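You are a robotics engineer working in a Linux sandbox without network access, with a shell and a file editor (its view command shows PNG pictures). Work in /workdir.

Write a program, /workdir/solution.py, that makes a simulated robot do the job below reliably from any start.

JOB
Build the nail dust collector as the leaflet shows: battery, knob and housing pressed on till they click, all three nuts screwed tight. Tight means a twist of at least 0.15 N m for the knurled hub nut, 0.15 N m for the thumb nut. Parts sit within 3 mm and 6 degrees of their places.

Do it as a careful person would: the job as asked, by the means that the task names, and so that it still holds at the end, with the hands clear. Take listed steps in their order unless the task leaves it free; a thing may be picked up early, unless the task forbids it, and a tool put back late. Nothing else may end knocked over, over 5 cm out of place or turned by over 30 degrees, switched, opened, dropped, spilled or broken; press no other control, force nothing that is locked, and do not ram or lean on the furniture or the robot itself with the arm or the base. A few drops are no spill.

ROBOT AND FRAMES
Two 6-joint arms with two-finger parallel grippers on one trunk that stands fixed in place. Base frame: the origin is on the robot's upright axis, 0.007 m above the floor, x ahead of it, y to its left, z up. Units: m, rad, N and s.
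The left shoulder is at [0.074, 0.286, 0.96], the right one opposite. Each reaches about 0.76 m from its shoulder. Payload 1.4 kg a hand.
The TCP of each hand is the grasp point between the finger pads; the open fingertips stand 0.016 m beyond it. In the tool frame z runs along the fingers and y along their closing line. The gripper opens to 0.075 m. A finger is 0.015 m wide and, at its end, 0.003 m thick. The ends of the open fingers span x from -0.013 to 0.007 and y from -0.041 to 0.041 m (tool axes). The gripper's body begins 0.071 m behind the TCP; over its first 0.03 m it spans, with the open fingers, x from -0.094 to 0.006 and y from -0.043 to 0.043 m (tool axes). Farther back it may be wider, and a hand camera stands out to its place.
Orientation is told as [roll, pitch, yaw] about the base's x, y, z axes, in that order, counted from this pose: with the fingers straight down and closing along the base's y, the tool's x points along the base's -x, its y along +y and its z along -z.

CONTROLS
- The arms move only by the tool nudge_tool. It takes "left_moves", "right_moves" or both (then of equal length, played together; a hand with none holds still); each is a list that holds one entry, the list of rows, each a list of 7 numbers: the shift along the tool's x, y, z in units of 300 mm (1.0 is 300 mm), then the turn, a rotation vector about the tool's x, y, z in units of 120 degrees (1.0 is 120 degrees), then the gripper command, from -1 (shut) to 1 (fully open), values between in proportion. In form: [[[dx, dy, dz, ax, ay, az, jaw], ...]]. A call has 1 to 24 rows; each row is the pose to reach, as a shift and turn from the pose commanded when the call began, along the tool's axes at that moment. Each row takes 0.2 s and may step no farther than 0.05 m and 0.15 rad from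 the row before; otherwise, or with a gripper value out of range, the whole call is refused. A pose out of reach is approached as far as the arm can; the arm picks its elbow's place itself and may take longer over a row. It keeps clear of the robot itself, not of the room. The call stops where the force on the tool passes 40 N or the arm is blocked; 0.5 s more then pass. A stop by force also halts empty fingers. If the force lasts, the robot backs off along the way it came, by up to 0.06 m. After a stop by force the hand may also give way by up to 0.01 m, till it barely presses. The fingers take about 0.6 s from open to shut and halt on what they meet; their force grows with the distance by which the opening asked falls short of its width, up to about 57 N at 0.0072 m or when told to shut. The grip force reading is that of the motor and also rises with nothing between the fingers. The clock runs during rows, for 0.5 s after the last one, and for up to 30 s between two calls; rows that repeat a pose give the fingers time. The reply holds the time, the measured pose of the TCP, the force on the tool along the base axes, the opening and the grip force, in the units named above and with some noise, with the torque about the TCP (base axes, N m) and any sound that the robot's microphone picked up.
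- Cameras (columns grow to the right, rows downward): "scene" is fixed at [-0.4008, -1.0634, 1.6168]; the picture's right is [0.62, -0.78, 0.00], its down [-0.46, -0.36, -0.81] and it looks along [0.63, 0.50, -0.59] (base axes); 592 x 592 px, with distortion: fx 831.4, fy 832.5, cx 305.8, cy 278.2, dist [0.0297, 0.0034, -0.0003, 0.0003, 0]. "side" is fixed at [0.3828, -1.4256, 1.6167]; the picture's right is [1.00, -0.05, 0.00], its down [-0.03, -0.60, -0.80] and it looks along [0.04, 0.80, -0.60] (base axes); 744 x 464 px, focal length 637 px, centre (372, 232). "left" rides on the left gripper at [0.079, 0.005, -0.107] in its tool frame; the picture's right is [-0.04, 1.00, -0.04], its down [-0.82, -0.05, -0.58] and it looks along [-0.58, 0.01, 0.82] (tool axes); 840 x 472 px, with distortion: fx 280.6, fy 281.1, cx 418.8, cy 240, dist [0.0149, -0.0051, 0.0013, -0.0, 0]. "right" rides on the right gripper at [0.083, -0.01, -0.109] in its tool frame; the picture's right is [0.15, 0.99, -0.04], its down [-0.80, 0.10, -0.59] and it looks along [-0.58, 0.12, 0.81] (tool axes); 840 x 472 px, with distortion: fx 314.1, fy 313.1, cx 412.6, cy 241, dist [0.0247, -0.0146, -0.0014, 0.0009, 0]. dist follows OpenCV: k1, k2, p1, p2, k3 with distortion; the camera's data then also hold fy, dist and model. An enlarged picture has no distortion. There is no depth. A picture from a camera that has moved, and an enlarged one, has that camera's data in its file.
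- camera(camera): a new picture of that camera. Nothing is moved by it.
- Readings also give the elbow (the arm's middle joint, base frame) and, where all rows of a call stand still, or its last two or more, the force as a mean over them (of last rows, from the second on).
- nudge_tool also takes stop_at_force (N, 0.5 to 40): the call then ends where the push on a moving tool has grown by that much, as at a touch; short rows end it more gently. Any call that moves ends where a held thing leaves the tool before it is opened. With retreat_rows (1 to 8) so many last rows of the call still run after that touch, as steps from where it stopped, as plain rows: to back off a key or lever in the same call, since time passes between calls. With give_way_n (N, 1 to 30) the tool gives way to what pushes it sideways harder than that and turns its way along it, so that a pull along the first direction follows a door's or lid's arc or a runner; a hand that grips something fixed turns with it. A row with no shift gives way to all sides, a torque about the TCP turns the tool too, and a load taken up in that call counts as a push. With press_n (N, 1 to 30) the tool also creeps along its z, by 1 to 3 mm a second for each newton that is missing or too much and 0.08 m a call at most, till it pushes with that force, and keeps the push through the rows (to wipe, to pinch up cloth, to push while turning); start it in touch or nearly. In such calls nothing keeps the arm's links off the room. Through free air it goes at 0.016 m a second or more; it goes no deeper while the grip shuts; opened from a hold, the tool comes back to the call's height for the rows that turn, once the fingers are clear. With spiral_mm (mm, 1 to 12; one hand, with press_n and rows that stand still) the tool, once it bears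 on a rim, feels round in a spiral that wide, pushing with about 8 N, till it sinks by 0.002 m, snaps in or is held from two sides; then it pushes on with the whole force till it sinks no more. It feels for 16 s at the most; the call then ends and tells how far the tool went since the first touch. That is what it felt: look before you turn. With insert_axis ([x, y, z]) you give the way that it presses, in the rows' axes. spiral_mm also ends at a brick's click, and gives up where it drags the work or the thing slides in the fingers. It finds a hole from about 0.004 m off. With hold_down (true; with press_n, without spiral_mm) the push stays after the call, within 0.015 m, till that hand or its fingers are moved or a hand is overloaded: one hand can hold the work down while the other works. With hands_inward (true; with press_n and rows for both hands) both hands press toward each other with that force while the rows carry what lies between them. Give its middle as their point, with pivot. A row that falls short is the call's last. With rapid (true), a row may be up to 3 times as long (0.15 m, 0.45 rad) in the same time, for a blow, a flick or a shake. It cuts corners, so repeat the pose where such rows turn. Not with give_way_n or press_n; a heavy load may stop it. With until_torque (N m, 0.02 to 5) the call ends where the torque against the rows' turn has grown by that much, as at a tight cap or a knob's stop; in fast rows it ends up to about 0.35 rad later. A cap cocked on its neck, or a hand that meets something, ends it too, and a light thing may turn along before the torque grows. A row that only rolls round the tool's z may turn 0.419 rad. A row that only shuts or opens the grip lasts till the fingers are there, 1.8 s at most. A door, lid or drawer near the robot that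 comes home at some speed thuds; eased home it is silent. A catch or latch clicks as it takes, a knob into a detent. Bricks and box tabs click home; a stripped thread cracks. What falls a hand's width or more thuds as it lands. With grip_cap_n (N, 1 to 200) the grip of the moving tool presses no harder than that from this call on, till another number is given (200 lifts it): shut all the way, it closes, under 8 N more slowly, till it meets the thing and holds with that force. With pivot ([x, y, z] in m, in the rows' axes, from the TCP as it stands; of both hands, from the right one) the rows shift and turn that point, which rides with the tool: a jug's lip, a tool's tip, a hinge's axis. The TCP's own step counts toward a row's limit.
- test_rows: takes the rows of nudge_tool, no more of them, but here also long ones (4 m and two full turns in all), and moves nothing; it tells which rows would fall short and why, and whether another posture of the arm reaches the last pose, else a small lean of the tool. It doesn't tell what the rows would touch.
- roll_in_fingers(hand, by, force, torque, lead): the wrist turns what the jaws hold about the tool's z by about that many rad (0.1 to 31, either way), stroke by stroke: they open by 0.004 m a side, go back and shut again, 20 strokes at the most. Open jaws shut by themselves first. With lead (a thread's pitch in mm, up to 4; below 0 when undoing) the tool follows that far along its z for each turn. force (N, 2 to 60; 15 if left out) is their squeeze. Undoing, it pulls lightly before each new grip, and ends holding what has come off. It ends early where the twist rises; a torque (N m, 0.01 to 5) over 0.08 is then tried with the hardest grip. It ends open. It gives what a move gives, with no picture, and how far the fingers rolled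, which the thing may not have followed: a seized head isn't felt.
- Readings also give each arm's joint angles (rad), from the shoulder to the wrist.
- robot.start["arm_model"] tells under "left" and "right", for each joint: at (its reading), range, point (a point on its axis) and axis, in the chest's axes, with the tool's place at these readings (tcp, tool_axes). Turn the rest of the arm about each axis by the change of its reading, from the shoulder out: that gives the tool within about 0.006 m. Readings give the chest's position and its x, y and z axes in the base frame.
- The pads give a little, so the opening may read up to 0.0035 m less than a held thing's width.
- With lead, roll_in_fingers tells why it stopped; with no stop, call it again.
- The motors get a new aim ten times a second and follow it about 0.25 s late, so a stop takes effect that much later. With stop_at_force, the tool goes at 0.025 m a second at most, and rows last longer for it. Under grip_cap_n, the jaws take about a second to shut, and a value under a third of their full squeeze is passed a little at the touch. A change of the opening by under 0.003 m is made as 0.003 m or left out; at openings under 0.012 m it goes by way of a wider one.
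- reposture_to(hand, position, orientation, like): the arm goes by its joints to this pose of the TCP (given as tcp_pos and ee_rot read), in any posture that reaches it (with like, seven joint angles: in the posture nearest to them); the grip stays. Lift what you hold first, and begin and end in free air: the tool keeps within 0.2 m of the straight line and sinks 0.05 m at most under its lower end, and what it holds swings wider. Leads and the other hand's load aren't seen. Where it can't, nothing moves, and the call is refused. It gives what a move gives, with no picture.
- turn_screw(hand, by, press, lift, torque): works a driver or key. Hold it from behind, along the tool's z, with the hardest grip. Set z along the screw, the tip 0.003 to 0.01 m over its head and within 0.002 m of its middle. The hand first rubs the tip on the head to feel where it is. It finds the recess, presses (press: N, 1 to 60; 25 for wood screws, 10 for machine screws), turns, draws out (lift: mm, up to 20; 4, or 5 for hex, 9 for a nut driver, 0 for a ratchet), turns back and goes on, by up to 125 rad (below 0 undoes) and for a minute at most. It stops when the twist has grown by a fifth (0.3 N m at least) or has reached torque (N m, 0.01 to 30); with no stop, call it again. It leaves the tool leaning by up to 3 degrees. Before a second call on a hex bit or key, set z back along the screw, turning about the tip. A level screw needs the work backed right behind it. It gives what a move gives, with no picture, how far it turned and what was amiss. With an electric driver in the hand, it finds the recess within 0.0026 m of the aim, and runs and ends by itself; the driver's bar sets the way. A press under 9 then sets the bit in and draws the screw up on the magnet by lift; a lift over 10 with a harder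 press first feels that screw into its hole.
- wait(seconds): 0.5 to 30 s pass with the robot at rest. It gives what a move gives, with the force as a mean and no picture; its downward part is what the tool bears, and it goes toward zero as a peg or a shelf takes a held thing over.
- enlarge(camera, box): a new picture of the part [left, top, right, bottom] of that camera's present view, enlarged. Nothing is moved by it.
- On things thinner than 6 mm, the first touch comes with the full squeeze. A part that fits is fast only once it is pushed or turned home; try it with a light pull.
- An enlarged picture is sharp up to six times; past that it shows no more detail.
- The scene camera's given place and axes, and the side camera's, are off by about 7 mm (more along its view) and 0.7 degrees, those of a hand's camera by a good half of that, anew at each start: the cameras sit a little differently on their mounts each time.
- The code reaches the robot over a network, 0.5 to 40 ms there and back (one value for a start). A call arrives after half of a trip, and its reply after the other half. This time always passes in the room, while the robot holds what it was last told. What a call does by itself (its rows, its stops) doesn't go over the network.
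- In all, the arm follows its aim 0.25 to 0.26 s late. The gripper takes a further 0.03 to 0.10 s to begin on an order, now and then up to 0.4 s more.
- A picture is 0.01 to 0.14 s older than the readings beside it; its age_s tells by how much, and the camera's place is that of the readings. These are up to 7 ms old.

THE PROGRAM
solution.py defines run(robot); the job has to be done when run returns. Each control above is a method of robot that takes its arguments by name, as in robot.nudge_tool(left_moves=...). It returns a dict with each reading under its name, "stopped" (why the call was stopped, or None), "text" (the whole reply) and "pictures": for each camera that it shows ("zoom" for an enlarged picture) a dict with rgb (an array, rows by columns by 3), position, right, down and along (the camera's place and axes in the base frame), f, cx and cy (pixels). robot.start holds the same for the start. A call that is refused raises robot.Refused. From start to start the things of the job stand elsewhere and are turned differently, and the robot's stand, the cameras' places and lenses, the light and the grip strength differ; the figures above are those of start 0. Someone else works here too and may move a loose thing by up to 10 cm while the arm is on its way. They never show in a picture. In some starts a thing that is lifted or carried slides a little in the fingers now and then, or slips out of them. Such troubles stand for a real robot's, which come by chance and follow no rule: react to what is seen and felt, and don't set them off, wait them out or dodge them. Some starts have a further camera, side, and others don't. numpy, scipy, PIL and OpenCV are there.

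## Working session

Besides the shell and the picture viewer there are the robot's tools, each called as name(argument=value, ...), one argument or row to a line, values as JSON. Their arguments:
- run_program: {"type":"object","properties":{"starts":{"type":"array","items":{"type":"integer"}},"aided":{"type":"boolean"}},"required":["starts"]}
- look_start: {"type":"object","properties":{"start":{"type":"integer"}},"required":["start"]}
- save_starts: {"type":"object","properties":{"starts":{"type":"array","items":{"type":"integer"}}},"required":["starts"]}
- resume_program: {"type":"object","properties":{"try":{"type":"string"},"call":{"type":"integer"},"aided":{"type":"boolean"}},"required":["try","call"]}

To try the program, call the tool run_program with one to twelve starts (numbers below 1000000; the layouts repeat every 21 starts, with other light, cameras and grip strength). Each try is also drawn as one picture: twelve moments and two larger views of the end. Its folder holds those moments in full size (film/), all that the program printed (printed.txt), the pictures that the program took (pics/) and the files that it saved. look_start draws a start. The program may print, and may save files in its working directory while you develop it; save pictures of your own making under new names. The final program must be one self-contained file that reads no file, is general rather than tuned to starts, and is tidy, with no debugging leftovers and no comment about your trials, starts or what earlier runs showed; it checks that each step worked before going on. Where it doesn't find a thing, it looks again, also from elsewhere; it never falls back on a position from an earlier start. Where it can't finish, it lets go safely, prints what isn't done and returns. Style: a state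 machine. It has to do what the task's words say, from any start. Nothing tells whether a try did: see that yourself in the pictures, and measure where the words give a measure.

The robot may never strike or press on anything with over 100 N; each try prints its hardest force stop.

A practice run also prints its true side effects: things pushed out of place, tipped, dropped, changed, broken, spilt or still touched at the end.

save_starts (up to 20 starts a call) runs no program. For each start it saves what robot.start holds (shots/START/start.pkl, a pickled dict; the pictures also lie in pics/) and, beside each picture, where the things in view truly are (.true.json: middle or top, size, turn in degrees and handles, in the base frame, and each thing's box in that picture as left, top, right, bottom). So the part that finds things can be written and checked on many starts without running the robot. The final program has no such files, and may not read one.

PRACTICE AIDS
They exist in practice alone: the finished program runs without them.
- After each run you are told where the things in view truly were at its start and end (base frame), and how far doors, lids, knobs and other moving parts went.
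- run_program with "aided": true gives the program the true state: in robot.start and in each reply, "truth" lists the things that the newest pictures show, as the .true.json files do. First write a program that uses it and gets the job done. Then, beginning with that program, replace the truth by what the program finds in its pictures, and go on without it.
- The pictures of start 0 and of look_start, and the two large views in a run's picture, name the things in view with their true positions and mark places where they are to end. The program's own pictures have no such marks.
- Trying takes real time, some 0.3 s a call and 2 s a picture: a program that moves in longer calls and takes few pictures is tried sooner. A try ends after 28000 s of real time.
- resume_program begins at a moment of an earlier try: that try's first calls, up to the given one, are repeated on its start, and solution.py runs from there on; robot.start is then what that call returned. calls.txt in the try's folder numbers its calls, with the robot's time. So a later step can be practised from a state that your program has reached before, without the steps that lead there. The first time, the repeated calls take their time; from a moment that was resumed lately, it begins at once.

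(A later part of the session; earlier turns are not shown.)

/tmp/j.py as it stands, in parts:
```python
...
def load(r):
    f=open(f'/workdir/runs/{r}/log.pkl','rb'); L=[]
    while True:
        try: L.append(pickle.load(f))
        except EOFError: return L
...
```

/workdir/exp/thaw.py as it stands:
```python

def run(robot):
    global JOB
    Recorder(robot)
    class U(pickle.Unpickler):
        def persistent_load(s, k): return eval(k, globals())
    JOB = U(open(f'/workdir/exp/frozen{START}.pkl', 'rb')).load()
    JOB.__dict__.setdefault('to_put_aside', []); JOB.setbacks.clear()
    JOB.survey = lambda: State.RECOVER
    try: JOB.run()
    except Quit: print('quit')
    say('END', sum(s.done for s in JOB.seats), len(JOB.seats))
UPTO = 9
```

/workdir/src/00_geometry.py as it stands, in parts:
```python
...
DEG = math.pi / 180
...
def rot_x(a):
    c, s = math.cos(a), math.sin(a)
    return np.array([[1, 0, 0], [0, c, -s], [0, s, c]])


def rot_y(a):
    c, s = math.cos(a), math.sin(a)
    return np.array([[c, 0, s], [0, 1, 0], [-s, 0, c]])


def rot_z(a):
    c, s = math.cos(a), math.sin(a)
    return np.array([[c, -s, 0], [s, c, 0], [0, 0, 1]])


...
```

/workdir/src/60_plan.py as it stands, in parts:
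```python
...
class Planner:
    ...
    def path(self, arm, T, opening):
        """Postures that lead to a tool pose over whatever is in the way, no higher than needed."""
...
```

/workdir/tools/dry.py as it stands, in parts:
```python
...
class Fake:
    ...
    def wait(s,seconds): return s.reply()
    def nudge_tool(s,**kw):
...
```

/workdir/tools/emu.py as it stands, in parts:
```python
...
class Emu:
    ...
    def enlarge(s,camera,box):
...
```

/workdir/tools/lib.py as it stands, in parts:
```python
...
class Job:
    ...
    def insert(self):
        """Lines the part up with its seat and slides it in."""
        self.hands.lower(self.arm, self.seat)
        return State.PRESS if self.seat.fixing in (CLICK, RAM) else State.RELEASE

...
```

```bash
cd /workdir && cat tools/freeze.py; cat lg; python - <<'E'
import pickle
f=open('runs/026_start252/log.pkl','rb')
L=[]
try:
    while True: L.append(pickle.load(f))
except EOFError: pass
for n,kw,r in L[::-1]:
    if r.get('truth'):
        for t in r['truth']: print(t)
        break
print(L[5][2]['text'])
E
```

```text
"""freeze.py RUN_START call: the program's state after that call, for exp/thaw.py"""
import sys,pickle; sys.path.insert(0,'/workdir/tools')
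import rp
S=rp.go(sys.argv[1],int(sys.argv[2])); J=S.JOB; J.errand=None; J.troubled=None
names={id(v):k for k,v in S.__dict__.items() if isinstance(v,(S.Kind,)) or isinstance(v,type) and v.__module__=='sol'}
names.update({id(v.shape):k+'.shape' for k,v in S.__dict__.items() if isinstance(v,S.Kind)}); names[id(S.REC)]='REC'
class P(pickle.Pickler):
    def persistent_id(s,o): return names.get(id(o))
sys.setrecursionlimit(10000)
P(open(f'/workdir/exp/frozen{sys.argv[1].split("_")[1]}.pkl','wb')).dump(J)
#!/usr/bin/env python3
"""lg RUN_START first last [regex]: log lines of these calls"""
import sys,re
r,s=sys.argv[1].split('_'); a,b=int(sys.argv[2]),int(sys.argv[3]); pat=sys.argv[4] if len(sys.argv)>4 else ''
for l in open(f'/workdir/runs/{r}_start{s}/my.txt'):
    m=re.match(r'\[(\d+) (p\d+) \d+s\]',l)
    if m and a<=int(m[1])<=b and re.search(pat,l):
        l=l[m.end():]; l=re.sub(r' M \[.*?\]','',l) if 'M' not in pat else l
        print(m[1],m[2],re.sub(r'\s+',' ',l.replace(',','')).replace('[ ','[').replace(' ]',']')[:150])
{'name': 'collector chassis', 'centre': [0.483, -0.298, 0.754], 'size': [0.193, 0.135, 0.042], 'yaw': -97.0, 'tilt': 0, 'foot_top_z': [0.733, 0.776]}
{'name': 'fan damper', 'centre': [0.52, -0.314, 0.75], 'size': [0.014, 0.014, 0.011], 'yaw': -86.0, 'tilt': 0, 'foot_top_z': [0.745, 0.755]}
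{'name': 'fan damper', 'centre': [0.53, -0.238, 0.75], 'size': [0.014, 0.014, 0.011], 'yaw': -7.0, 'tilt': 0, 'foot_top_z': [0.745, 0.755]}
{'name': 'fan damper', 'centre': [0.444, -0.304, 0.75], 'size': [0.014, 0.014, 0.011], 'yaw': -149.0, 'tilt': 0, 'foot_top_z': [0.745, 0.755]}
{'name': 'fan damper', 'centre': [0.453, -0.227, 0.75], 'size': [0.014, 0.014, 0.011], 'yaw': -58.0, 'tilt': 0, 'foot_top_z': [0.745, 0.755]}
{'name': 'fan motor', 'centre': [0.487, -0.271, 0.778], 'size': [0.093, 0.093, 0.045], 'yaw': -98.0, 'tilt': 0, 'foot_top_z': [0.755, 0.801]}
{'name': 'impeller', 'centre': [0.487, -0.271, 0.781], 'size': [0.091, 0.087, 0.017], 'yaw': 49.0, 'tilt': 0, 'foot_top_z': [0.773, 0.79]}
{'name': 'pleated filter', 'centre': [0.545, -0.539, 0.753], 'size': [0.111, 0.111, 0.025], 'yaw': 84.0, 'tilt': 0, 'foot_top_z': [0.741, 0.766]}
{'name': 'top grille', 'centre': [0.481, -0.704, 0.749], 'size': [0.12, 0.154, 0.017], 'yaw': 137.0, 'tilt': 0, 'foot_top_z': [0.741, 0.758]}
{'name': 'battery pack', 'centre': [0.5, -0.366, 0.772], 'size': [0.033, 0.044, 0.042], 'yaw': 83.0, 'tilt': 1, 'foot_top_z': [0.751, 0.794]}
{'name': 'speed knob', 'centre': [0.441, -0.358, 0.774], 'size': [0.021, 0.021, 0.015], 'yaw': 149.0, 'tilt': 0, 'foot_top_z': [0.766, 0.782]}
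{'name': 'knurled hub nut', 'centre': [0.466, -0.31, 0.755], 'size': [0.021, 0.021, 0.012], 'yaw': -151.0, 'tilt': 90, 'foot_top_z': [0.741, 0.768]}
{'name': 'fan housing', 'centre': [0.564, 0.031, 0.784], 'size': [0.12, 0.154, 0.087], 'yaw': 74.0, 'tilt': 0, 'foot_top_z': [0.741, 0.827]}
{'name': 'thumb nut', 'centre': [0.334, -0.645, 0.747], 'size': [0.022, 0.022, 0.013], 'yaw': -168.0, 'tilt': 0, 'foot_top_z': [0.741, 0.753]}
{'name': 'thumb nut', 'centre': [0.35, -0.396, 0.739], 'size': [0.022, 0.022, 0.013], 'yaw': 42.0, 'tilt': 0, 'foot_top_z': [0.733, 0.746]}
0.97 times; it has an f, cx and cy of its own
```

```bash
cd /workdir && ./lg 028_300 566 584 'M|CALL|sight|fit'; python - <<'E'
import sys; sys.path.insert(0,'tools')
import rlog, numpy as np
np.set_printoptions(precision=4,suppress=True,linewidth=200)
L=rlog.load('runs/028_start300')
for i in (573,574,575,576,580,581): 
    n,kw,r=L[i]; print(i,n,{k:(np.array(v[0])[[0,-1]],len(v[0])) if 'moves' in k else v for k,v in kw.items()}); print(r['right_ee_rot'])
print(L[575][2]['text'])
E
grep -n "def stroke" -A25 src/60_plan.py
```

```text
566 p220  mv r 1 F [0.0 0.4 0.5] M [0.01 -0.05 0.05] w 19.0 52.2 z 0.8243 
567 p220  mv r 18 F [-6.0 -3.2 0.5] M [0.1 -0.1 0.06] w 19.0 51.5 z 0.8239 
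568 p220  mv r 1 F [-5.0 -3.2 0.6] M [0.08 -0.08 0.05] w 19.0 51.5 z 0.8239 
569 p220  mv r 3 F [1.7 0.4 0.2] M [-0.01 0.02 -0.01] w 33.8 0.0 z 0.8213 
570 p220  mv r 18 F [-4.7 -2.4 -0.1] M [0.01 -0.03 -0.02] w 33.8 0.0 z 0.827 
571 p220  mv r 3 F [-3.2 -0.2 0.4] M [0.0 -0.01 -0.02] w 33.8 0.1 z 0.8272 
572 p221  sight r motor ok 0.62 sh 0.26 su 0 [-0.5 0.6 0.2 -2.2 -0.4 -2.8] tilt 0 
572 p221  sight r impeller ok 0.65 sh 0.61 su 4 [-0. -0.2 -0.1 0.5 0.1 7.] tilt 1 
572 p221  sight r chassis ok 0.72 sh 0.24 su 2 [-0.1 0.1 0.1 -1. -0.1 -1.4] tilt 0 
572 p221  sight r hub nut ok 0.77 sh 1.00 su 1 [0.1 0. 0.4 1.1 -0.7 -0.4] tilt 0 
572 p221  fit [-0.3 -0.1 -0.1 -8.9 -3.5 -0.] lag [-0.4 -1. -1.2] F [-3.2 -0.2 0.4] 
573 p221  mv r 3 F [2.2 0.6 0.4] M [-0.03 0.0 0.01] w 33.8 0.0 z 0.8231 
574 p221  mv r 1 F [-3.0 -1.0 0.3] M [-0.04 0.02 0.0] w 17.9 51.4 z 0.8236 
575 p221  mv r 18 F [-2.2 -0.5 -1.8] M [0.0 0.03 -0.04] w 17.9 51.6 z 0.8246 
575 p221  CALL nudge_tool | stopped in row 10 (right hand): the torque grew by the amount asked; the commanded pose is now the measured one {} 
576 p221  mv r 3 F [-0.5 -0.6 0.3] M [-0.01 0.0 0.03] w 33.8 0.0 z 0.8247 
577 p221  mv r 11 F [-5.9 -1.1 -0.9] M [0.0 -0.05 -0.02] w 33.8 0.1 z 0.8275 
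578 p222  sight r motor ok 0.63 sh 0.26 su 1 [0.4 1.4 -0.2 -8.1 0. -13.5] tilt 0 
578 p222  sight r impeller ok 0.63 sh 0.60 su 5 [-0. -0. -0.2 2.9 0.4 9.] tilt 1 
578 p222  sight r chassis ok 0.71 sh 0.22 su 1 [-0. -0.1 0.1 1.9 -0.5 -0.5] tilt 0 
578 p222  sight r hub nut ok 0.71 sh 1.00 su 0 [0.1 0. 0.1 0.5 -0.5 -0.2] tilt 0 
578 p222  fit [-0.3 -0.1 -0.2 -8.7 -3.7 -0.] lag [-0.5 -0.4 -1.] F [-5.9 -1.1 -0.9] 
579 p222  mv r 3 F [3.4 0.5 0.5] M [-0.04 0.0 -0.01] w 33.8 0.1 z 0.8228 
580 p222  mv r 1 F [2.4 0.8 1.4] M [0.05 -0.1 -0.02] w 19.4 51.4 z 0.8237 
581 p222  mv r 18 F [-6.2 -2.5 0.7] M [-0.03 -0.02 -0.04] w 19.0 52.1 z 0.8237 
581 p222  CALL nudge_tool | stopped in row 3 (right hand): the torque grew by the amount asked; the commanded pose is now the measured one {} 
582 p222  mv r 3 F [1.1 0.8 0.9] M [0.0 0.02 0.02] w 33.8 0.1 z 0.8242 
583 p222  mv r 3 F [-3.6 -0.2 0.2] M [-0.02 0.0 -0.04] w 33.8 0.0 z 0.8274 
584 p222  mv r 3 F [0.3 -0.8 -0.4] M [0.01 -0.02 0.0] w 33.8 0.1 z 0.8559 
573 nudge_tool {'right_moves': (array([[ 0.006 ,  0.002 ,  0.0068, -0.0022, -0.0008, -0.0025, -0.0933],
       [ 0.006 ,  0.002 ,  0.0068, -0.0022, -0.0008, -0.0025, -0.0933]]), 3)}
[0.03, -0.365, 1.626]
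574 nudge_tool {'right_moves': (array([[ 0.,  0.,  0., -0., -0., -0., -1.],
       [ 0.,  0.,  0., -0., -0., -0., -1.]]), 1)}
[0.03, -0.363, 1.634]
575 nudge_tool {'right_moves': (array([[-0.0012, -0.0015,  0.0006,  0.0262, -0.0018,  0.0581, -1.    ],
       [-0.0272, -0.0135,  0.0093,  0.4159, -0.0367,  1.0817, -1.    ]]), 18), 'until_torque': 0.25}
[0.031, -0.372, 0.454]
576 nudge_tool {'right_moves': (array([[ 0.    ,  0.    ,  0.    , -0.    , -0.    ,  0.    , -0.0933],
       [ 0.    ,  0.    ,  0.    , -0.    , -0.    ,  0.    , -0.0933]]), 3)}
[0.03, -0.372, 0.452]
580 nudge_tool {'right_moves': (array([[ 0.,  0.,  0.,  0., -0.,  0., -1.],
       [ 0.,  0.,  0.,  0., -0.,  0., -1.]]), 1)}
[0.023, -0.359, 1.641]
581 nudge_tool {'right_moves': (array([[-0.0009, -0.0046, -0.001 ,  0.0279, -0.0031,  0.0596, -1.    ],
       [-0.0286, -0.0192,  0.0069,  0.4152, -0.0439,  1.0841, -1.    ]]), 18), 'until_torque': 0.25}
[0.02, -0.368, 1.562]
time: 661.2
left_tcp_pos: [0.2513, 0.2692, 1.0422]
left_ee_rot: [-0.014, -0.307, -0.133]
left_contact_force: [0.2, -0.2, -0.1]
left_ft_torque: [-0.02, -0.01, -0.01]
left_gripper_width: 0.0749
left_grip_force: 0.0
left_joint angles: [0.15, -0.375, 0.0, 1.869, 1.34, 1.562, 0.016]
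left_elbow: [-0.0159, 0.311, 1.2059]
right_tcp_pos: [0.5319, -0.0974, 0.8246]
right_ee_rot: [0.031, -0.372, 0.454]
right_contact_force: [-2.2, -0.5, -1.8]
right_ft_torque: [0.0, 0.03, -0.04]
right_gripper_width: 0.0179
right_grip_force: 51.6
right_joint angles: [0.393, 0.881, 0.0, 1.183, 0.709, 1.518, -0.056]
right_elbow: [0.267, -0.2142, 1.128]
right joints allow a turn about the tool's z of: [2.094, -1.92]
chest position: [-0.0001, -0.0001, 0.96]
chest axes: [[1.0, 0.0, 0.0], [0.0, 1.0, 0.0], [0.0, 0.0, 1.0]]
stopped in row 10 (right hand): the torque grew by the amount asked; the commanded pose is now the measured one
337:    def stroke(self, seat):
338-        """The longest turn that an arm can give a nut in one grip: the arm, and the hand's poses in the nut's frame."""
339-        nut, best, turner = seat.thing, [], None
340-        (point, width, _), bodies = nut.kind.grips[0], self.world.bodies([nut])
341-        for arm, tilt in itertools.product(self.free_arms(nut), TILTS[TILTS >= 0]):
342-            run, longest = [], best
343-            for yaw in heading(seat.pose()[:3, :3].T @ (nut.middle - arm.base)) + np.arange(2.0, -2.0, -0.135):
344-                G = hold(point * nut.scale, yaw, tilt)
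345-                T = seat.pose() @ G
346-                fits = strain(arm, T) < math.inf and self.crowding(T, width + 0.012, nut.body(seat.pose()), bodies) < 2
347-                run = run + [G] if fits else []
348-                longest = max(longest, run, key=len)
349-            if len(longest) > 1.1 * len(best):
350-                best, turner = longest, arm
351-        if len(best) < 4:
352-            raise Setback(f"no arm can turn the {nut.name}")
353-        return turner, np.array(best)
354-
355-    def path(self, arm, T, opening):
356-        """Postures that lead to a tool pose over whatever is in the way, no higher than needed."""
357-        ends, bodies = [arm.true_q, inverse(arm.base, T)], self.world.bodies([arm.load])
358-
359-        def room(H):
360-            limit = self.clearance((hand_shape(round(opening / MM)), 1.0, H), bodies, 0.02)
361-            return self.clearance(arm.load.body(H @ arm.load.local), bodies, limit) if arm.load else limit
362-
```

```bash
cd /workdir && cat > exp/twist.py <<'E'

SIGN, STEPS, STEP = 1, 16, 2.0
def run(robot):
    r = robot.start
    def truth():
        t = robot.enlarge(camera='right', box=[300, 150, 540, 400]).get('truth') or []
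        return {x['name'][-6:]: (x['yaw'], x['centre'][2]) for x in t if x['name'] in ('knurled hub nut', 'impeller', 'fan motor', 'collector chassis')}
    def R(r):
        roll, pitch, yaw = r['right_ee_rot']; return rot_z(yaw) @ rot_y(pitch) @ rot_x(roll) @ rot_y(math.pi)
    axis = R(r).T @ (0, 0, -1)
    print(truth(), r['right_ee_rot'], r['right_ft_torque'])
    for k in range(STEPS):
        row = [0, 0, 0, *(axis * SIGN * STEP / 120), -1]
        r = robot.nudge_tool(right_moves=[[row] * 3])
        w = robot.wait(seconds=1.0)
        print(k, round(r['right_ee_rot'][2] / DEG, 1), r['right_ft_torque'], w['right_ft_torque'], r['right_gripper_width'], r['stopped'], r.get('heard'), truth())
E
./b exp/twist.py
```

```text
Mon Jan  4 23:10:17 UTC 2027
```

resume_program(
  try="028_start300",
  call=581,
  aided=true,
)

```text
start 300: the program ran to its end; ended at 711 s after 49 calls; force stops 0; side effects: dust hub nut is still touched; picture: runs/029_start300/film.png
truly, at the start (base frame, m): collector chassis middle [0.532, -0.125, 0.77], turned -98.0 degrees; fan damper middle [0.38, 0.163, 0.755], turned 85.0 degrees; fan damper middle [0.384, -0.053, 0.755], turned -6.0 degrees; fan damper middle [0.374, 0.051, 0.755], turned -103.0 degrees; fan damper middle [0.521, 0.157, 0.762], turned 175.0 degrees; fan motor middle [0.525, 0.05, 0.779], turned -22.0 degrees; impeller middle [0.639, 0.056, 0.766], turned -129.0 degrees; pleated filter middle [0.59, -0.342, 0.769], turned 145.0 degrees; top grille middle [0.534, -0.486, 0.766], turned 111.0 degrees; battery pack middle [0.373, -0.342, 0.773], turned 171.0 degrees; speed knob middle [0.401, -0.121, 0.757], turned -21.0 degrees; knurled hub nut middle [0.405, -0.585, 0.755],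 turned 179.0 degrees; fan housing middle [0.684, 0.187, 0.799], turned -161.0 degrees; thumb nut middle [0.455, -0.37, 0.763], turned -72.0 degrees; thumb nut middle [0.428, -0.204, 0.756], turned -178.0 degrees; filter board middle [0.512, -0.393, 0.753], turned -94.0 degrees
truly, at the end (base frame, m): collector chassis middle [0.533, -0.125, 0.77], turned -99.0 degrees; fan damper middle [0.568, -0.141, 0.766], turned 13.0 degrees; fan damper middle [0.506, -0.056, 0.766], turned 14.0 degrees; fan damper middle [0.494, -0.13, 0.766], turned -137.0 degrees; fan damper middle [0.58, -0.068, 0.766], turned 99.0 degrees; fan motor middle [0.537, -0.099, 0.793], turned -10.0 degrees; impeller middle [0.537, -0.099, 0.796], turned -177.0 degrees; pleated filter middle [0.59, -0.342, 0.769], turned 145.0 degrees; top grille middle [0.534, -0.486, 0.766], turned 111.0 degrees; battery pack middle [0.547, -0.191, 0.787], turned 81.0 degrees; speed knob middle [0.49, -0.182, 0.789], turned -26.0 degrees; knurled hub nut middle [0.537, -0.099, 0.81], turned 179.0 degrees; fan housing middle [0.684, 0.187, 0.799], turned -161.0 degrees; thumb nut middle [0.455, -0.37, 0.763], turned -72.0 degrees; thumb nut middle [0.428, -0.204, 0.756], turned -178.0 degrees; fan board middle [0.563, 0.141, 0.753], turned -98.0 degrees
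02, -0.02, 0.07] [0.03, -0.01, 0.03] 0.019 None None {'hassis': (-98.0, 0.77), ' motor': (-9.0, 0.793), 'peller': (-176.0, 0.796), 'ub nut': (-170.0, 0.81)}
2 84.9 [0.06, -0.04, 0.08] [0.06, -0.03, 0.04] 0.019 None None {'hassis': (-98.0, 0.77), ' motor': (-9.0, 0.793), 'peller': (-176.0, 0.796), 'ub nut': (-171.0, 0.81)}
3 82.9 [-0.04, 0.07, 0.1] [-0.01, 0.04, 0.08] 0.019 None None {'hassis': (-98.0, 0.77), ' motor': (-9.0, 0.793), 'peller': (-176.0, 0.796), 'ub nut': (-173.0, 0.81)}
4 81.0 [-0.02, -0.08, 0.05] [0.01, -0.07, 0.07] 0.019 None None {'hassis': (-98.0, 0.77), ' motor': (-9.0, 0.793), 'peller': (-176.0, 0.796), 'ub nut': (-175.0, 0.81)}
5 78.7 [0.0, -0.06, 0.08] [0.0, -0.08, 0.06] 0.019 None None {'hassis': (-98.0, 0.77), ' motor': (-9.0, 0.793), 'peller': (-176.0, 0.796), 'ub nut': (-175.0, 0.81)}
6 76.8 [0.0, -0.03, 0.07] [0.03, -0.01, 0.04] 0.0186 None None {'hassis': (-98.0, 0.77), ' motor': (-9.0, 0.793), 'peller': (-176.0, 0.796), 'ub nut': (-175.0, 0.81)}
7 74.4 [0.0, 0.08, 0.01] [0.01, 0.1, 0.0] 0.0186 None None {'hassis': (-98.0, 0.77), ' motor': (-9.0, 0.793), 'peller': (-176.0, 0.796), 'ub nut': (-175.0, 0.81)}
8 72.3 [0.06, -0.03, -0.03] [0.05, -0.03, 0.04] 0.0182 None None {'hassis': (-98.0, 0.77), ' motor': (-8.0, 0.793), 'peller': (-176.0, 0.796), 'ub nut': (-175.0, 0.81)}
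9 70.5 [0.07, -0.01, 0.07] [0.05, -0.09, 0.03] 0.0182 None None {'hassis': (-98.0, 0.77), ' motor': (-9.0, 0.793), 'peller': (-176.0, 0.796), 'ub nut': (-175.0, 0.81)}
10 69.1 [0.01, -0.07, 0.14] [0.02, -0.1, 0.12] 0.0179 None None {'hassis': (-98.0, 0.77), ' motor': (-9.0, 0.793), 'peller': (-176.0, 0.796), 'ub nut': (-176.0, 0.81)}
11 67.4 [-0.03, 0.07, 0.18] [0.02, -0.03, 0.15] 0.0179 None None {'hassis': (-98.0, 0.77), ' motor': (-9.0, 0.793), 'peller': (-176.0, 0.796), 'ub nut': (-176.0, 0.81)}
12 66.0 [0.06, -0.04, 0.27] [0.03, -0.08, 0.23] 0.0179 None None {'hassis': (-98.0, 0.77), ' motor': (-9.0, 0.793), 'peller': (-176.0, 0.796), 'ub nut': (-176.0, 0.81)}
13 64.3 [-0.02, -0.03, 0.34] [-0.02, -0.04, 0.29] 0.0179 None None {'hassis': (-98.0, 0.77), ' motor': (-9.0, 0.793), 'peller': (-176.0, 0.796), 'ub nut': (-178.0, 0.81)}
14 62.6 [-0.06, 0.01, 0.33] [-0.02, -0.08, 0.3] 0.0179 None None {'hassis': (-98.0, 0.77), ' motor': (-9.0, 0.793), 'peller': (-176.0, 0.796), 'ub nut': (-179.0, 0.81)}
15 60.3 [0.01, 0.0, 0.33] [0.0, 0.03, 0.3] 0.0179 None None {'hassis': (-99.0, 0.77), ' motor': (-10.0, 0.793), 'peller': (-177.0, 0.796), 'ub nut': (179.0, 0.81)}
```

```bash
cd /workdir && head -3 runs/029_start300/printed.txt; cat > exp/twist.py <<'E'

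def run(robot):
    S = {'r': robot.start}
    def truth():
        t = robot.enlarge(camera='right', box=[300, 150, 540, 400]).get('truth') or []
        return [x['yaw'] for x in t if x['name'] in ('knurled hub nut', 'impeller', 'fan motor', 'collector chassis')]
    def R(r):
        roll, pitch, yaw = r['right_ee_rot']; return rot_z(yaw) @ rot_y(pitch) @ rot_x(roll) @ rot_y(math.pi)
    def step(deg, jaw=-1, dz=0.0, tag='', n=3, look=True):
        axis = R(S['r']).T @ (0, 0, -1)
        m = int(abs(deg) / 8) + 1
        rows = [[*(axis * dz / 0.3 * (k + 1) / m), *(axis * deg / 120 * (k + 1) / m), jaw] for k in range(m)]
        r = S['r'] = robot.nudge_tool(right_moves=[rows + rows[-1:] * (n - 1)])
        print(tag, deg, 'hand', round(r['right_ee_rot'][2] / DEG, 1), 'M', r['right_ft_torque'][2], 'Fz', r['right_contact_force'][2], 'w', r['right_gripper_width'], r['stopped'] or '', r.get('heard') or '', truth() if look else '')
        return r['right_ft_torque'][2]
    print(truth())
    for k in range(20):
        if step(2, look=k > 9) > 0.26: break
    step(0, -0.1, tag='open')
    step(-47, -0.1, tag='back')
    step(0, tag='shut')
    for k in range(12):
        if step(1.5) > 0.26: break
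    step(0, -0.1, tag='open')
    step(0, tag='shut')
    for k in range(12): step(-1.5, tag='undo')
    step(0, dz=0.004, tag='press')
    step(0, dz=0.004, tag='press')
    for k in range(24):
        if step(2) > 0.7: break
    print(S['r']['text'])
    step(0, -0.1, tag='open')
E
./b exp/twist.py
```

```text
{'hassis': (-98.0, 0.77), ' motor': (-7.0, 0.793), 'peller': (-175.0, 0.797), 'ub nut': (-167.0, 0.811)} [0.019, -0.368, 1.562] [-0.03, -0.01, -0.02]
0 88.2 [0.0, -0.11, -0.03] [0.0, -0.05, 0.02] 0.019 None None {'hassis': (-98.0, 0.77), ' motor': (-8.0, 0.793), 'peller': (-176.0, 0.796), 'ub nut': (-168.0, 0.81)}
1 86.7 [0.02, -0.02, 0.07] [0.03, -0.01, 0.03] 0.019 None None {'hassis': (-98.0, 0.77), ' motor': (-9.0, 0.793), 'peller': (-176.0, 0.796), 'ub nut': (-170.0, 0.81)}
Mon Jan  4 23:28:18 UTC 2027
```

resume_program(
  try="028_start300",
  call=581,
  aided=true,
)

```text
start 300: the program ran to its end; ended at 737 s after 109 calls; force stops 0; side effects: dust impeller is still touched; picture: runs/030_start300/film.png
truly, at the start (base frame, m): collector chassis middle [0.532, -0.125, 0.77], turned -98.0 degrees; fan damper middle [0.38, 0.163, 0.755], turned 85.0 degrees; fan damper middle [0.384, -0.053, 0.755], turned -6.0 degrees; fan damper middle [0.374, 0.051, 0.755], turned -103.0 degrees; fan damper middle [0.521, 0.157, 0.762], turned 175.0 degrees; fan motor middle [0.525, 0.05, 0.779], turned -22.0 degrees; impeller middle [0.639, 0.056, 0.766], turned -129.0 degrees; pleated filter middle [0.59, -0.342, 0.769], turned 145.0 degrees; top grille middle [0.534, -0.486, 0.766], turned 111.0 degrees; battery pack middle [0.373, -0.342, 0.773], turned 171.0 degrees; speed knob middle [0.401, -0.121, 0.757], turned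 -21.0 degrees; knurled hub nut middle [0.405, -0.585, 0.755], turned 179.0 degrees; fan housing middle [0.684, 0.187, 0.799], turned -161.0 degrees; thumb nut middle [0.455, -0.37, 0.763], turned -72.0 degrees; thumb nut middle [0.428, -0.204, 0.756], turned -178.0 degrees; filter board middle [0.512, -0.393, 0.753], turned -94.0 degrees
truly, at the end (base frame, m): collector chassis middle [0.539, -0.123, 0.77], turned -98.0 degrees; fan damper middle [0.574, -0.139, 0.766], turned 13.0 degrees; fan damper middle [0.51, -0.054, 0.766], turned 14.0 degrees; fan damper middle [0.5, -0.128, 0.766], turned -137.0 degrees; fan damper middle [0.584, -0.065, 0.766], turned 100.0 degrees; fan motor middle [0.542, -0.097, 0.793], turned -9.0 degrees; impeller middle [0.543, -0.097, 0.796], turned -176.0 degrees; pleated filter middle [0.59, -0.342, 0.769], turned 145.0 degrees; top grille middle [0.534, -0.486, 0.766], turned 111.0 degrees; battery pack middle [0.554, -0.189, 0.787], turned 82.0 degrees; speed knob middle [0.497, -0.181, 0.789], turned -25.0 degrees; knurled hub nut middle [0.542, -0.097, 0.81], turned 152.0 degrees; fan housing middle [0.684, 0.187, 0.799], turned -161.0 degrees; thumb nut middle [0.455, -0.37, 0.763], turned -72.0 degrees; thumb nut middle [0.428, -0.204, 0.756], turned -178.0 degrees; fan board middle [0.563, 0.141, 0.753], turned -98.0 degrees
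.1 M 0.05 Fz 9.3 w 0.0182   [-98.0, -8.0, -176.0, -166.0]
 2 hand 121.9 M 0.17 Fz 8.1 w 0.0182   [-98.0, -8.0, -176.0, -167.0]
 2 hand 119.4 M 0.11 Fz 10.7 w 0.0182   [-98.0, -8.0, -176.0, -169.0]
 2 hand 117.8 M 0.13 Fz 9.3 w 0.0182   [-98.0, -8.0, -176.0, -171.0]
 2 hand 115.7 M 0.08 Fz 9.7 w 0.0182   [-98.0, -8.0, -176.0, -173.0]
 2 hand 113.9 M 0.14 Fz 9.2 w 0.0182   [-98.0, -8.0, -176.0, -175.0]
 2 hand 111.6 M 0.11 Fz 9.4 w 0.0182   [-98.0, -8.0, -176.0, -177.0]
 2 hand 109.5 M 0.15 Fz 8.8 w 0.0182   [-98.0, -8.0, -176.0, -179.0]
 2 hand 107.5 M 0.08 Fz 7.2 w 0.0182   [-98.0, -8.0, -176.0, 179.0]
 2 hand 105.4 M 0.08 Fz 6.7 w 0.0182   [-98.0, -8.0, -176.0, 177.0]
 2 hand 103.5 M 0.14 Fz 9.4 w 0.0182   [-98.0, -8.0, -176.0, 175.0]
 2 hand 101.7 M 0.14 Fz 5.7 w 0.0182   [-98.0, -8.0, -176.0, 173.0]
 2 hand 99.5 M 0.14 Fz 9.6 w 0.0182   [-98.0, -8.0, -176.0, 171.0]
 2 hand 97.6 M 0.16 Fz 9.3 w 0.0182   [-98.0, -8.0, -176.0, 169.0]
 2 hand 95.6 M 0.13 Fz 9.4 w 0.0182   [-98.0, -8.0, -176.0, 167.0]
 2 hand 93.7 M 0.14 Fz 9.3 w 0.0182   [-98.0, -8.0, -176.0, 165.0]
 2 hand 91.7 M 0.19 Fz 8.4 w 0.0182   [-98.0, -9.0, -176.0, 164.0]
 2 hand 89.5 M 0.13 Fz 10.1 w 0.0182   [-98.0, -9.0, -176.0, 161.0]
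 2 hand 87.7 M 0.14 Fz 11.3 w 0.0182   [-98.0, -9.0, -176.0, 160.0]
 2 hand 85.7 M 0.15 Fz 7.3 w 0.0182   [-98.0, -9.0, -176.0, 158.0]
 2 hand 84.1 M 0.21 Fz 8.1 w 0.0182   [-98.0, -9.0, -176.0, 156.0]
 2 hand 81.6 M 0.2 Fz 9.1 w 0.0182   [-98.0, -9.0, -176.0, 154.0]
 2 hand 79.6 M 0.22 Fz 11.4 w 0.0182   [-98.0, -9.0, -176.0, 152.0]
time: 736.0
left_tcp_pos: [0.2513, 0.269, 1.0419]
left_ee_rot: [-0.012, -0.307, -0.133]
left_contact_force: [-0.3, -0.6, 0.3]
left_mean force: [0.2, -0.27, -0.48]
left_ft_torque: [0.01, -0.02, -0.02]
left_gripper_width: 0.0749
left_grip_force: 0.1
left_joint angles: [0.15, -0.375, 0.0, 1.869, 1.34, 1.562, 0.016]
left_elbow: [-0.0161, 0.3109, 1.206]
right_tcp_pos: [0.5369, -0.0998, 0.8222]
right_ee_rot: [-0.026, -0.374, 1.389]
right_contact_force: [4.4, 0.6, 11.4]
right_mean force: [1.94, 0.21, 8.51]
right_ft_torque: [-0.03, 0.48, 0.22]
right_gripper_width: 0.0182
right_grip_force: 51.9
right_joint angles: [0.37, 0.972, 0.0, 1.012, 0.932, 1.269, -0.981]
right_elbow: [0.2819, -0.2138, 1.109]
right joints allow a turn about the tool's z of: [3.142, -1.047]
chest position: [-0.0002, -0.0001, 0.96]
chest axes: [[1.0, 0.0, 0.0002], [0.0, 1.0, 0.0], [-0.0002, 0.0, 1.0]]
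open 0 hand 79.9 M 0.03 Fz 5.9 w 0.0338   [-98.0, -9.0, -176.0, 152.0]
```

```bash
cd /workdir && cat runs/030_start300/printed.txt
```

```text
[-98.0, -7.0, -175.0, -167.0]
 2 hand 88.3 M -0.02 Fz 1.3 w 0.019   
 2 hand 86.7 M 0.06 Fz -0.5 w 0.019   
 2 hand 84.9 M 0.12 Fz 0.8 w 0.019   
 2 hand 82.7 M 0.09 Fz 2.1 w 0.019   
 2 hand 80.9 M 0.11 Fz 1.7 w 0.019   
 2 hand 78.7 M 0.05 Fz 0.3 w 0.0186   
 2 hand 76.3 M 0.03 Fz 0.8 w 0.0186   
 2 hand 74.4 M 0.0 Fz 0.0 w 0.0182   
 2 hand 72.7 M 0.05 Fz 0.5 w 0.0182   
 2 hand 71.2 M 0.07 Fz 0.3 w 0.0182   
 2 hand 69.3 M 0.12 Fz -0.6 w 0.0179   [-98.0, -9.0, -176.0, -174.0]
 2 hand 68.1 M 0.23 Fz -0.2 w 0.0179   [-98.0, -9.0, -176.0, -174.0]
 2 hand 66.3 M 0.32 Fz 0.8 w 0.0179   [-98.0, -9.0, -176.0, -176.0]
open 0 hand 64.6 M 0.03 Fz 0.8 w 0.0338   [-98.0, -9.0, -176.0, -176.0]
back -47 hand 110.7 M -0.04 Fz 0.0 w 0.0338   [-98.0, -9.0, -176.0, -176.0]
shut 0 hand 111.1 M -0.01 Fz 1.5 w 0.0179   [-98.0, -8.0, -176.0, -175.0]
 1.5 hand 110.5 M 0.12 Fz 1.0 w 0.0179   [-98.0, -9.0, -176.0, -176.0]
 1.5 hand 110.1 M 0.28 Fz 0.3 w 0.0179   [-98.0, -9.0, -176.0, -176.0]
open 0 hand 108.4 M 0.04 Fz 0.0 w 0.0338   [-98.0, -9.0, -176.0, -176.0]
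shut 0 hand 108.5 M 0.11 Fz -0.8 w 0.0182   [-98.0, -9.0, -176.0, -176.0]
undo -1.5 hand 109.5 M -0.01 Fz -0.5 w 0.0182   [-98.0, -8.0, -176.0, -175.0]
undo -1.5 hand 110.7 M -0.05 Fz 0.4 w 0.0182   [-98.0, -7.0, -175.0, -174.0]
undo -1.5 hand 111.8 M -0.03 Fz -0.6 w 0.0179   [-98.0, -7.0, -175.0, -174.0]
undo -1.5 hand 113.1 M -0.09 Fz 0.0 w 0.0179   [-98.0, -7.0, -175.0, -174.0]
undo -1.5 hand 114.0 M -0.22 Fz -0.4 w 0.0179   [-98.0, -7.0, -175.0, -174.0]
undo -1.5 hand 114.8 M -0.11 Fz -0.2 w 0.0179   [-98.0, -8.0, -176.0, -174.0]
undo -1.5 hand 116.3 M -0.14 Fz -0.3 w 0.0179   [-98.0, -8.0, -175.0, -173.0]
undo -1.5 hand 117.2 M -0.16 Fz 0.0 w 0.0179   [-98.0, -7.0, -175.0, -172.0]
undo -1.5 hand 117.7 M -0.18 Fz 3.7 w 0.0182   [-98.0, -8.0, -175.0, -172.0]
undo -1.5 hand 121.4 M -0.26 Fz 3.7 w 0.0182   [-98.0, -7.0, -175.0, -169.0]
undo -1.5 hand 123.5 M -0.24 Fz -0.2 w 0.0182   [-98.0, -7.0, -175.0, -167.0]
undo -1.5 hand 124.9 M -0.2 Fz 1.3 w 0.0182   [-98.0, -7.0, -175.0, -166.0]
press 0 hand 124.9 M -0.16 Fz 7.5 w 0.0182   [-98.0, -7.0, -175.0, -165.0]
press 0 hand 123.9 M 0.06 Fz 11.5 w 0.0182   [-98.0, -8.0, -175.0, -166.0]
 2 hand 123.9 M 0.01 Fz 10.5 w 0.0182   [-98.0, -8.0, -175.0, -166.0]
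 2 hand 123.1 M 0.05 Fz 9.3 w 0.0182   [-98.0, -8.0, -176.0, -166.0]
 2 hand 121.9 M 0.17 Fz 8.1 w 0.0182   [-98.0, -8.0, -176.0, -167.0]
 2 hand 119.4 M 0.11 Fz 10.7 w 0.0182   [-98.0, -8.0, -176.0, -169.0]
 2 hand 117.8 M 0.13 Fz 9.3 w 0.0182   [-98.0, -8.0, -176.0, -171.0]
 2 hand 115.7 M 0.08 Fz 9.7 w 0.0182   [-98.0, -8.0, -176.0, -173.0]
 2 hand 113.9 M 0.14 Fz 9.2 w 0.0182   [-98.0, -8.0, -176.0, -175.0]
 2 hand 111.6 M 0.11 Fz 9.4 w 0.0182   [-98.0, -8.0, -176.0, -177.0]
 2 hand 109.5 M 0.15 Fz 8.8 w 0.0182   [-98.0, -8.0, -176.0, -179.0]
 2 hand 107.5 M 0.08 Fz 7.2 w 0.0182   [-98.0, -8.0, -176.0, 179.0]
 2 hand 105.4 M 0.08 Fz 6.7 w 0.0182   [-98.0, -8.0, -176.0, 177.0]
 2 hand 103.5 M 0.14 Fz 9.4 w 0.0182   [-98.0, -8.0, -176.0, 175.0]
 2 hand 101.7 M 0.14 Fz 5.7 w 0.0182   [-98.0, -8.0, -176.0, 173.0]
 2 hand 99.5 M 0.14 Fz 9.6 w 0.0182   [-98.0, -8.0, -176.0, 171.0]
 2 hand 97.6 M 0.16 Fz 9.3 w 0.0182   [-98.0, -8.0, -176.0, 169.0]
 2 hand 95.6 M 0.13 Fz 9.4 w 0.0182   [-98.0, -8.0, -176.0, 167.0]
 2 hand 93.7 M 0.14 Fz 9.3 w 0.0182   [-98.0, -8.0, -176.0, 165.0]
 2 hand 91.7 M 0.19 Fz 8.4 w 0.0182   [-98.0, -9.0, -176.0, 164.0]
 2 hand 89.5 M 0.13 Fz 10.1 w 0.0182   [-98.0, -9.0, -176.0, 161.0]
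 2 hand 87.7 M 0.14 Fz 11.3 w 0.0182   [-98.0, -9.0, -176.0, 160.0]
 2 hand 85.7 M 0.15 Fz 7.3 w 0.0182   [-98.0, -9.0, -176.0, 158.0]
 2 hand 84.1 M 0.21 Fz 8.1 w 0.0182   [-98.0, -9.0, -176.0, 156.0]
 2 hand 81.6 M 0.2 Fz 9.1 w 0.0182   [-98.0, -9.0, -176.0, 154.0]
 2 hand 79.6 M 0.22 Fz 11.4 w 0.0182   [-98.0, -9.0, -176.0, 152.0]
time: 736.0
left_tcp_pos: [0.2513, 0.269, 1.0419]
left_ee_rot: [-0.012, -0.307, -0.133]
left_contact_force: [-0.3, -0.6, 0.3]
left_mean force: [0.2, -0.27, -0.48]
left_ft_torque: [0.01, -0.02, -0.02]
left_gripper_width: 0.0749
left_grip_force: 0.1
left_joint angles: [0.15, -0.375, 0.0, 1.869, 1.34, 1.562, 0.016]
left_elbow: [-0.0161, 0.3109, 1.206]
right_tcp_pos: [0.5369, -0.0998, 0.8222]
right_ee_rot: [-0.026, -0.374, 1.389]
right_contact_force: [4.4, 0.6, 11.4]
right_mean force: [1.94, 0.21, 8.51]
right_ft_torque: [-0.03, 0.48, 0.22]
right_gripper_width: 0.0182
right_grip_force: 51.9
right_joint angles: [0.37, 0.972, 0.0, 1.012, 0.932, 1.269, -0.981]
right_elbow: [0.2819, -0.2138, 1.109]
right joints allow a turn about the tool's z of: [3.142, -1.047]
chest position: [-0.0002, -0.0001, 0.96]
chest axes: [[1.0, 0.0, 0.0002], [0.0, 1.0, 0.0], [-0.0002, 0.0, 1.0]]
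open 0 hand 79.9 M 0.03 Fz 5.9 w 0.0338   [-98.0, -9.0, -176.0, 152.0]
```

```bash
cd /workdir && cat > exp/tw0.py <<'E'

def run(robot):
    S = {'r': robot.start}
    def truth():
        t = robot.enlarge(camera='right', box=[300, 150, 540, 400]).get('truth') or []
        return [x['yaw'] for x in t if x['name'] in ('knurled hub nut', 'impeller', 'collector chassis')], [(x['centre'], x['tilt']) for x in t if x['name'] in ('knurled hub nut',)]
    def R(r):
        roll, pitch, yaw = r['right_ee_rot']; return rot_z(yaw) @ rot_y(pitch) @ rot_x(roll) @ rot_y(math.pi)
    def step(deg, jaw=-1, dz=0.0, tag='', n=3, look=True):
        axis = R(S['r']).T @ (0, 0, -1)
        m = int(abs(deg) / 8) + 1
        rows = [[*(axis * dz / 0.3 * (k + 1) / m), *(axis * deg / 120 * (k + 1) / m), jaw] for k in range(m)]
        r = S['r'] = robot.nudge_tool(right_moves=[rows + rows[-1:] * (n - 1)])
        print(tag, deg, 'h', round(r['right_ee_rot'][2] / DEG, 1), 'M', *r['right_ft_torque'], 'F', *r['right_contact_force'], 'w', r['right_gripper_width'], r['stopped'] or '', r.get('heard') or '', str(truth()).replace(',', '').replace('.0 ', ' ') if look else '', file=OUT, flush=True)
        return r['right_ft_torque'][2]
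    OUT = open('my.txt', 'w')
    script(step)
E
cat > exp/tw1.py <<'E'
def script(step):
    for k in range(10): step(2, look=False)
    for k in range(22): step(2)
    step(0, -0.1, tag='open')
    step(0, tag='shut')
    for k in range(16): step(-3, tag='undo')
E
./b exp/tw0.py exp/tw1.py
```

```text
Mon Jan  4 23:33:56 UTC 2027
```

resume_program(
  try="028_start300",
  call=581,
  aided=true,
)

```text
start 300: the program ran to its end; ended at 726 s after 90 calls; force stops 0; side effects: dust hub nut is still touched; picture: runs/031_start300/film.png
truly, at the start (base frame, m): collector chassis middle [0.532, -0.125, 0.77], turned -98.0 degrees; fan damper middle [0.38, 0.163, 0.755], turned 85.0 degrees; fan damper middle [0.384, -0.053, 0.755], turned -6.0 degrees; fan damper middle [0.374, 0.051, 0.755], turned -103.0 degrees; fan damper middle [0.521, 0.157, 0.762], turned 175.0 degrees; fan motor middle [0.525, 0.05, 0.779], turned -22.0 degrees; impeller middle [0.639, 0.056, 0.766], turned -129.0 degrees; pleated filter middle [0.59, -0.342, 0.769], turned 145.0 degrees; top grille middle [0.534, -0.486, 0.766], turned 111.0 degrees; battery pack middle [0.373, -0.342, 0.773], turned 171.0 degrees; speed knob middle [0.401, -0.121, 0.757], turned -21.0 degrees; knurled hub nut middle [0.405, -0.585, 0.755], turned 179.0 degrees; fan housing middle [0.684, 0.187, 0.799], turned -161.0 degrees; thumb nut middle [0.455, -0.37, 0.763], turned -72.0 degrees; thumb nut middle [0.428, -0.204, 0.756], turned -178.0 degrees; filter board middle [0.512, -0.393, 0.753], turned -94.0 degrees
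truly, at the end (base frame, m): collector chassis middle [0.533, -0.128, 0.77], turned -109.0 degrees; fan damper middle [0.565, -0.15, 0.766], turned 3.0 degrees; fan damper middle [0.517, -0.056, 0.766], turned 4.0 degrees; fan damper middle [0.493, -0.126, 0.766], turned -146.0 degrees; fan damper middle [0.588, -0.079, 0.766], turned 89.0 degrees; fan motor middle [0.541, -0.103, 0.794], turned -18.0 degrees; impeller middle [0.541, -0.103, 0.797], turned 175.0 degrees; pleated filter middle [0.59, -0.342, 0.769], turned 145.0 degrees; top grille middle [0.534, -0.486, 0.766], turned 111.0 degrees; battery pack middle [0.535, -0.195, 0.787], turned 71.0 degrees; speed knob middle [0.481, -0.177, 0.789], turned -36.0 degrees; knurled hub nut middle [0.541, -0.102, 0.811], turned -174.0 degrees; fan housing middle [0.684, 0.187, 0.799], turned -161.0 degrees; thumb nut middle [0.455, -0.37, 0.763], turned -72.0 degrees; thumb nut middle [0.428, -0.204, 0.756], turned -178.0 degrees; fan board middle [0.563, 0.141, 0.753], turned -98.0 degrees
```

```bash
cd /workdir && cat runs/031_start300/my.txt
```

```text
 2 h 88.3 M -0.04 -0.05 0.03 F 2.9 1.7 0.6 w 0.019   
 2 h 86.8 M -0.02 0.13 0.06 F 4.1 1.1 0.4 w 0.019   
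 2 h 84.9 M -0.02 0.11 0.11 F 3.5 1.1 1.9 w 0.019   
 2 h 82.7 M -0.03 0.0 0.1 F 3.2 1.1 0.1 w 0.019   
 2 h 80.7 M -0.04 0.03 0.09 F 4.0 1.0 0.3 w 0.019   
 2 h 78.8 M -0.03 0.05 0.12 F 3.1 2.1 -0.2 w 0.019   
 2 h 76.5 M 0.01 -0.05 0.04 F 3.0 1.1 1.7 w 0.0186   
 2 h 74.5 M -0.01 0.1 0.02 F 3.0 1.8 0.3 w 0.0186   
 2 h 72.3 M 0.03 -0.05 0.04 F 2.8 1.5 0.3 w 0.0182   
 2 h 70.6 M 0.0 0.11 0.04 F 4.4 2.2 2.1 w 0.0182   
 2 h 69.3 M 0.0 -0.04 0.11 F 2.6 1.4 1.2 w 0.0179   ([-98 -176 -175.0] [([0.536 -0.099 0.81] 0)])
 2 h 67.7 M -0.02 0.03 0.21 F 0.2 0.9 -0.7 w 0.0179   ([-98 -176 -175.0] [([0.536 -0.099 0.81] 0)])
 2 h 66.3 M 0.03 0.04 0.29 F -2.1 -0.1 0.0 w 0.0179   ([-98 -176 -176.0] [([0.536 -0.099 0.81] 0)])
 2 h 64.7 M -0.05 -0.12 0.35 F 1.9 1.8 1.0 w 0.0179   ([-98 -176 -177.0] [([0.536 -0.099 0.81] 0)])
 2 h 62.7 M -0.02 -0.02 0.39 F 1.7 1.1 -0.7 w 0.0179   ([-98 -176 -179.0] [([0.536 -0.099 0.81] 0)])
 2 h 60.5 M 0.09 0.09 0.48 F 0.1 -0.4 0.3 w 0.0179   ([-98 -177 179.0] [([0.537 -0.099 0.81] 0)])
 2 h 58.7 M 0.11 -0.02 0.4 F -4.7 -1.2 0.5 w 0.0179   ([-98 -177 178.0] [([0.537 -0.099 0.81] 0)])
 2 h 57.0 M 0.03 0.01 0.43 F 3.1 1.6 -0.1 w 0.0179   ([-99 -177 176.0] [([0.537 -0.099 0.81] 0)])
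 2 h 54.9 M 0.04 0.02 0.4 F -1.3 -1.5 0.4 w 0.0179   ([-100 -178 174.0] [([0.538 -0.099 0.811] 0)])
 2 h 53.5 M 0.05 -0.01 0.45 F -0.2 1.0 -0.4 w 0.0179   ([-100 -178 173.0] [([0.538 -0.099 0.81] 0)])
 2 h 51.1 M 0.02 -0.03 0.44 F -1.6 -1.1 0.4 w 0.0179   ([-101 -179 171.0] [([0.539 -0.1 0.811] 0)])
 2 h 49.8 M 0.01 0.03 0.47 F 2.8 1.6 1.1 w 0.0182   ([-101 -179 170.0] [([0.539 -0.1 0.811] 1)])
 2 h 47.3 M -0.02 0.04 0.55 F 6.2 1.4 -0.4 w 0.0182   ([-103 178 167.0] [([0.54 -0.1 0.811] 1)])
 2 h 45.7 M -0.02 -0.02 0.53 F 3.1 1.4 0.4 w 0.0182   ([-104 178 166.0] [([0.54 -0.101 0.811] 1)])
 2 h 43.9 M 0.01 -0.14 0.4 F -4.6 -1.5 -0.3 w 0.0182   ([-104 177 165.0] [([0.541 -0.101 0.811] 1)])
 2 h 42.4 M 0.01 0.0 0.57 F 0.6 0.2 1.0 w 0.0182   ([-104 177 164.0] [([0.541 -0.101 0.811] 1)])
 2 h 40.0 M 0.04 0.01 0.52 F 1.1 -0.3 0.5 w 0.0182   ([-106 175 161.0] [([0.542 -0.102 0.811] 1)])
 2 h 38.4 M 0.03 -0.02 0.59 F 3.3 0.1 1.2 w 0.0182   ([-107 175 160.0] [([0.542 -0.102 0.811] 1)])
 2 h 36.3 M 0.0 0.0 0.55 F 1.5 -0.2 0.5 w 0.0182   ([-108 173 158.0] [([0.542 -0.102 0.811] 2)])
 2 h 34.2 M 0.03 0.01 0.53 F 4.7 1.3 2.3 w 0.0182   ([-110 172 156.0] [([0.543 -0.103 0.811] 2)])
 2 h 32.1 M 0.03 0.06 0.56 F 3.4 0.9 1.0 w 0.0182   ([-111 170 155.0] [([0.543 -0.103 0.812] 2)])
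 2 h 29.8 M -0.02 -0.01 0.53 F -0.7 -0.6 -0.7 w 0.0186   ([-111 170 154.0] [([0.543 -0.103 0.812] 2)])
open 0 h 26.6 M 0.05 -0.03 0.06 F 0.6 -0.6 0.0 w 0.0334   ([-112 171 154.0] [([0.544 -0.104 0.81] 0)])
shut 0 h 26.7 M 0.01 -0.06 0.04 F -0.3 0.2 -0.9 w 0.019   ([-111 171 155.0] [([0.544 -0.104 0.81] 0)])
undo -3 h 28.7 M 0.0 -0.05 -0.03 F -2.1 -1.2 -0.1 w 0.019   ([-111 172 156.0] [([0.544 -0.104 0.811] 1)])
undo -3 h 31.5 M 0.07 -0.04 -0.04 F 1.6 0.4 -0.8 w 0.0186   ([-111 172 156.0] [([0.544 -0.104 0.81] 0)])
undo -3 h 34.8 M 0.12 0.09 0.02 F 4.1 1.0 1.6 w 0.0182   ([-111 172 155.0] [([0.544 -0.104 0.81] 0)])
undo -3 h 37.1 M 0.12 0.03 -0.1 F 1.6 0.7 0.6 w 0.0182   ([-111 172 156.0] [([0.544 -0.104 0.81] 0)])
undo -3 h 39.0 M 0.11 0.01 -0.29 F -2.4 -1.9 0.8 w 0.0182   ([-111 172 156.0] [([0.544 -0.104 0.81] 0)])
undo -3 h 41.1 M 0.04 0.13 -0.45 F 4.1 1.6 1.6 w 0.0182   ([-111 172 156.0] [([0.544 -0.104 0.81] 0)])
undo -3 h 44.0 M 0.01 0.05 -0.49 F -2.0 -0.4 0.5 w 0.0182   ([-110 173 158.0] [([0.542 -0.103 0.81] 0)])
undo -3 h 47.1 M 0.02 -0.12 -0.44 F -4.0 -1.2 0.3 w 0.0182   ([-109 174 161.0] [([0.542 -0.103 0.81] 0)])
undo -3 h 49.8 M 0.04 -0.11 -0.44 F 1.9 1.0 2.5 w 0.0182   ([-109 174 164.0] [([0.542 -0.103 0.81] 0)])
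undo -3 h 53.4 M 0.02 0.02 -0.43 F -2.9 -1.8 -0.5 w 0.0182   ([-109 174 167.0] [([0.541 -0.103 0.811] 1)])
undo -3 h 56.5 M 0.01 0.01 -0.33 F -3.7 -1.3 -0.5 w 0.0182   ([-109 175 170.0] [([0.541 -0.102 0.811] 1)])
undo -3 h 59.5 M 0.05 0.04 -0.34 F -2.2 -1.1 0.4 w 0.0182   ([-109 175 173.0] [([0.541 -0.103 0.811] 1)])
undo -3 h 62.9 M 0.05 0.04 -0.3 F -3.2 -1.3 1.5 w 0.0182   ([-109 175 176.0] [([0.541 -0.102 0.811] 1)])
undo -3 h 66.2 M 0.03 0.04 -0.23 F -3.0 -1.8 0.1 w 0.0182   ([-109 175 180.0] [([0.541 -0.102 0.811] 1)])
undo -3 h 69.6 M 0.02 0.05 -0.23 F -2.6 -1.6 0.6 w 0.0182   ([-109 175 -177.0] [([0.541 -0.102 0.811] 1)])
undo -3 h 73.0 M 0.01 0.0 -0.19 F -1.9 -0.9 -0.1 w 0.0182   ([-109 175 -174.0] [([0.541 -0.102 0.811] 1)])
```

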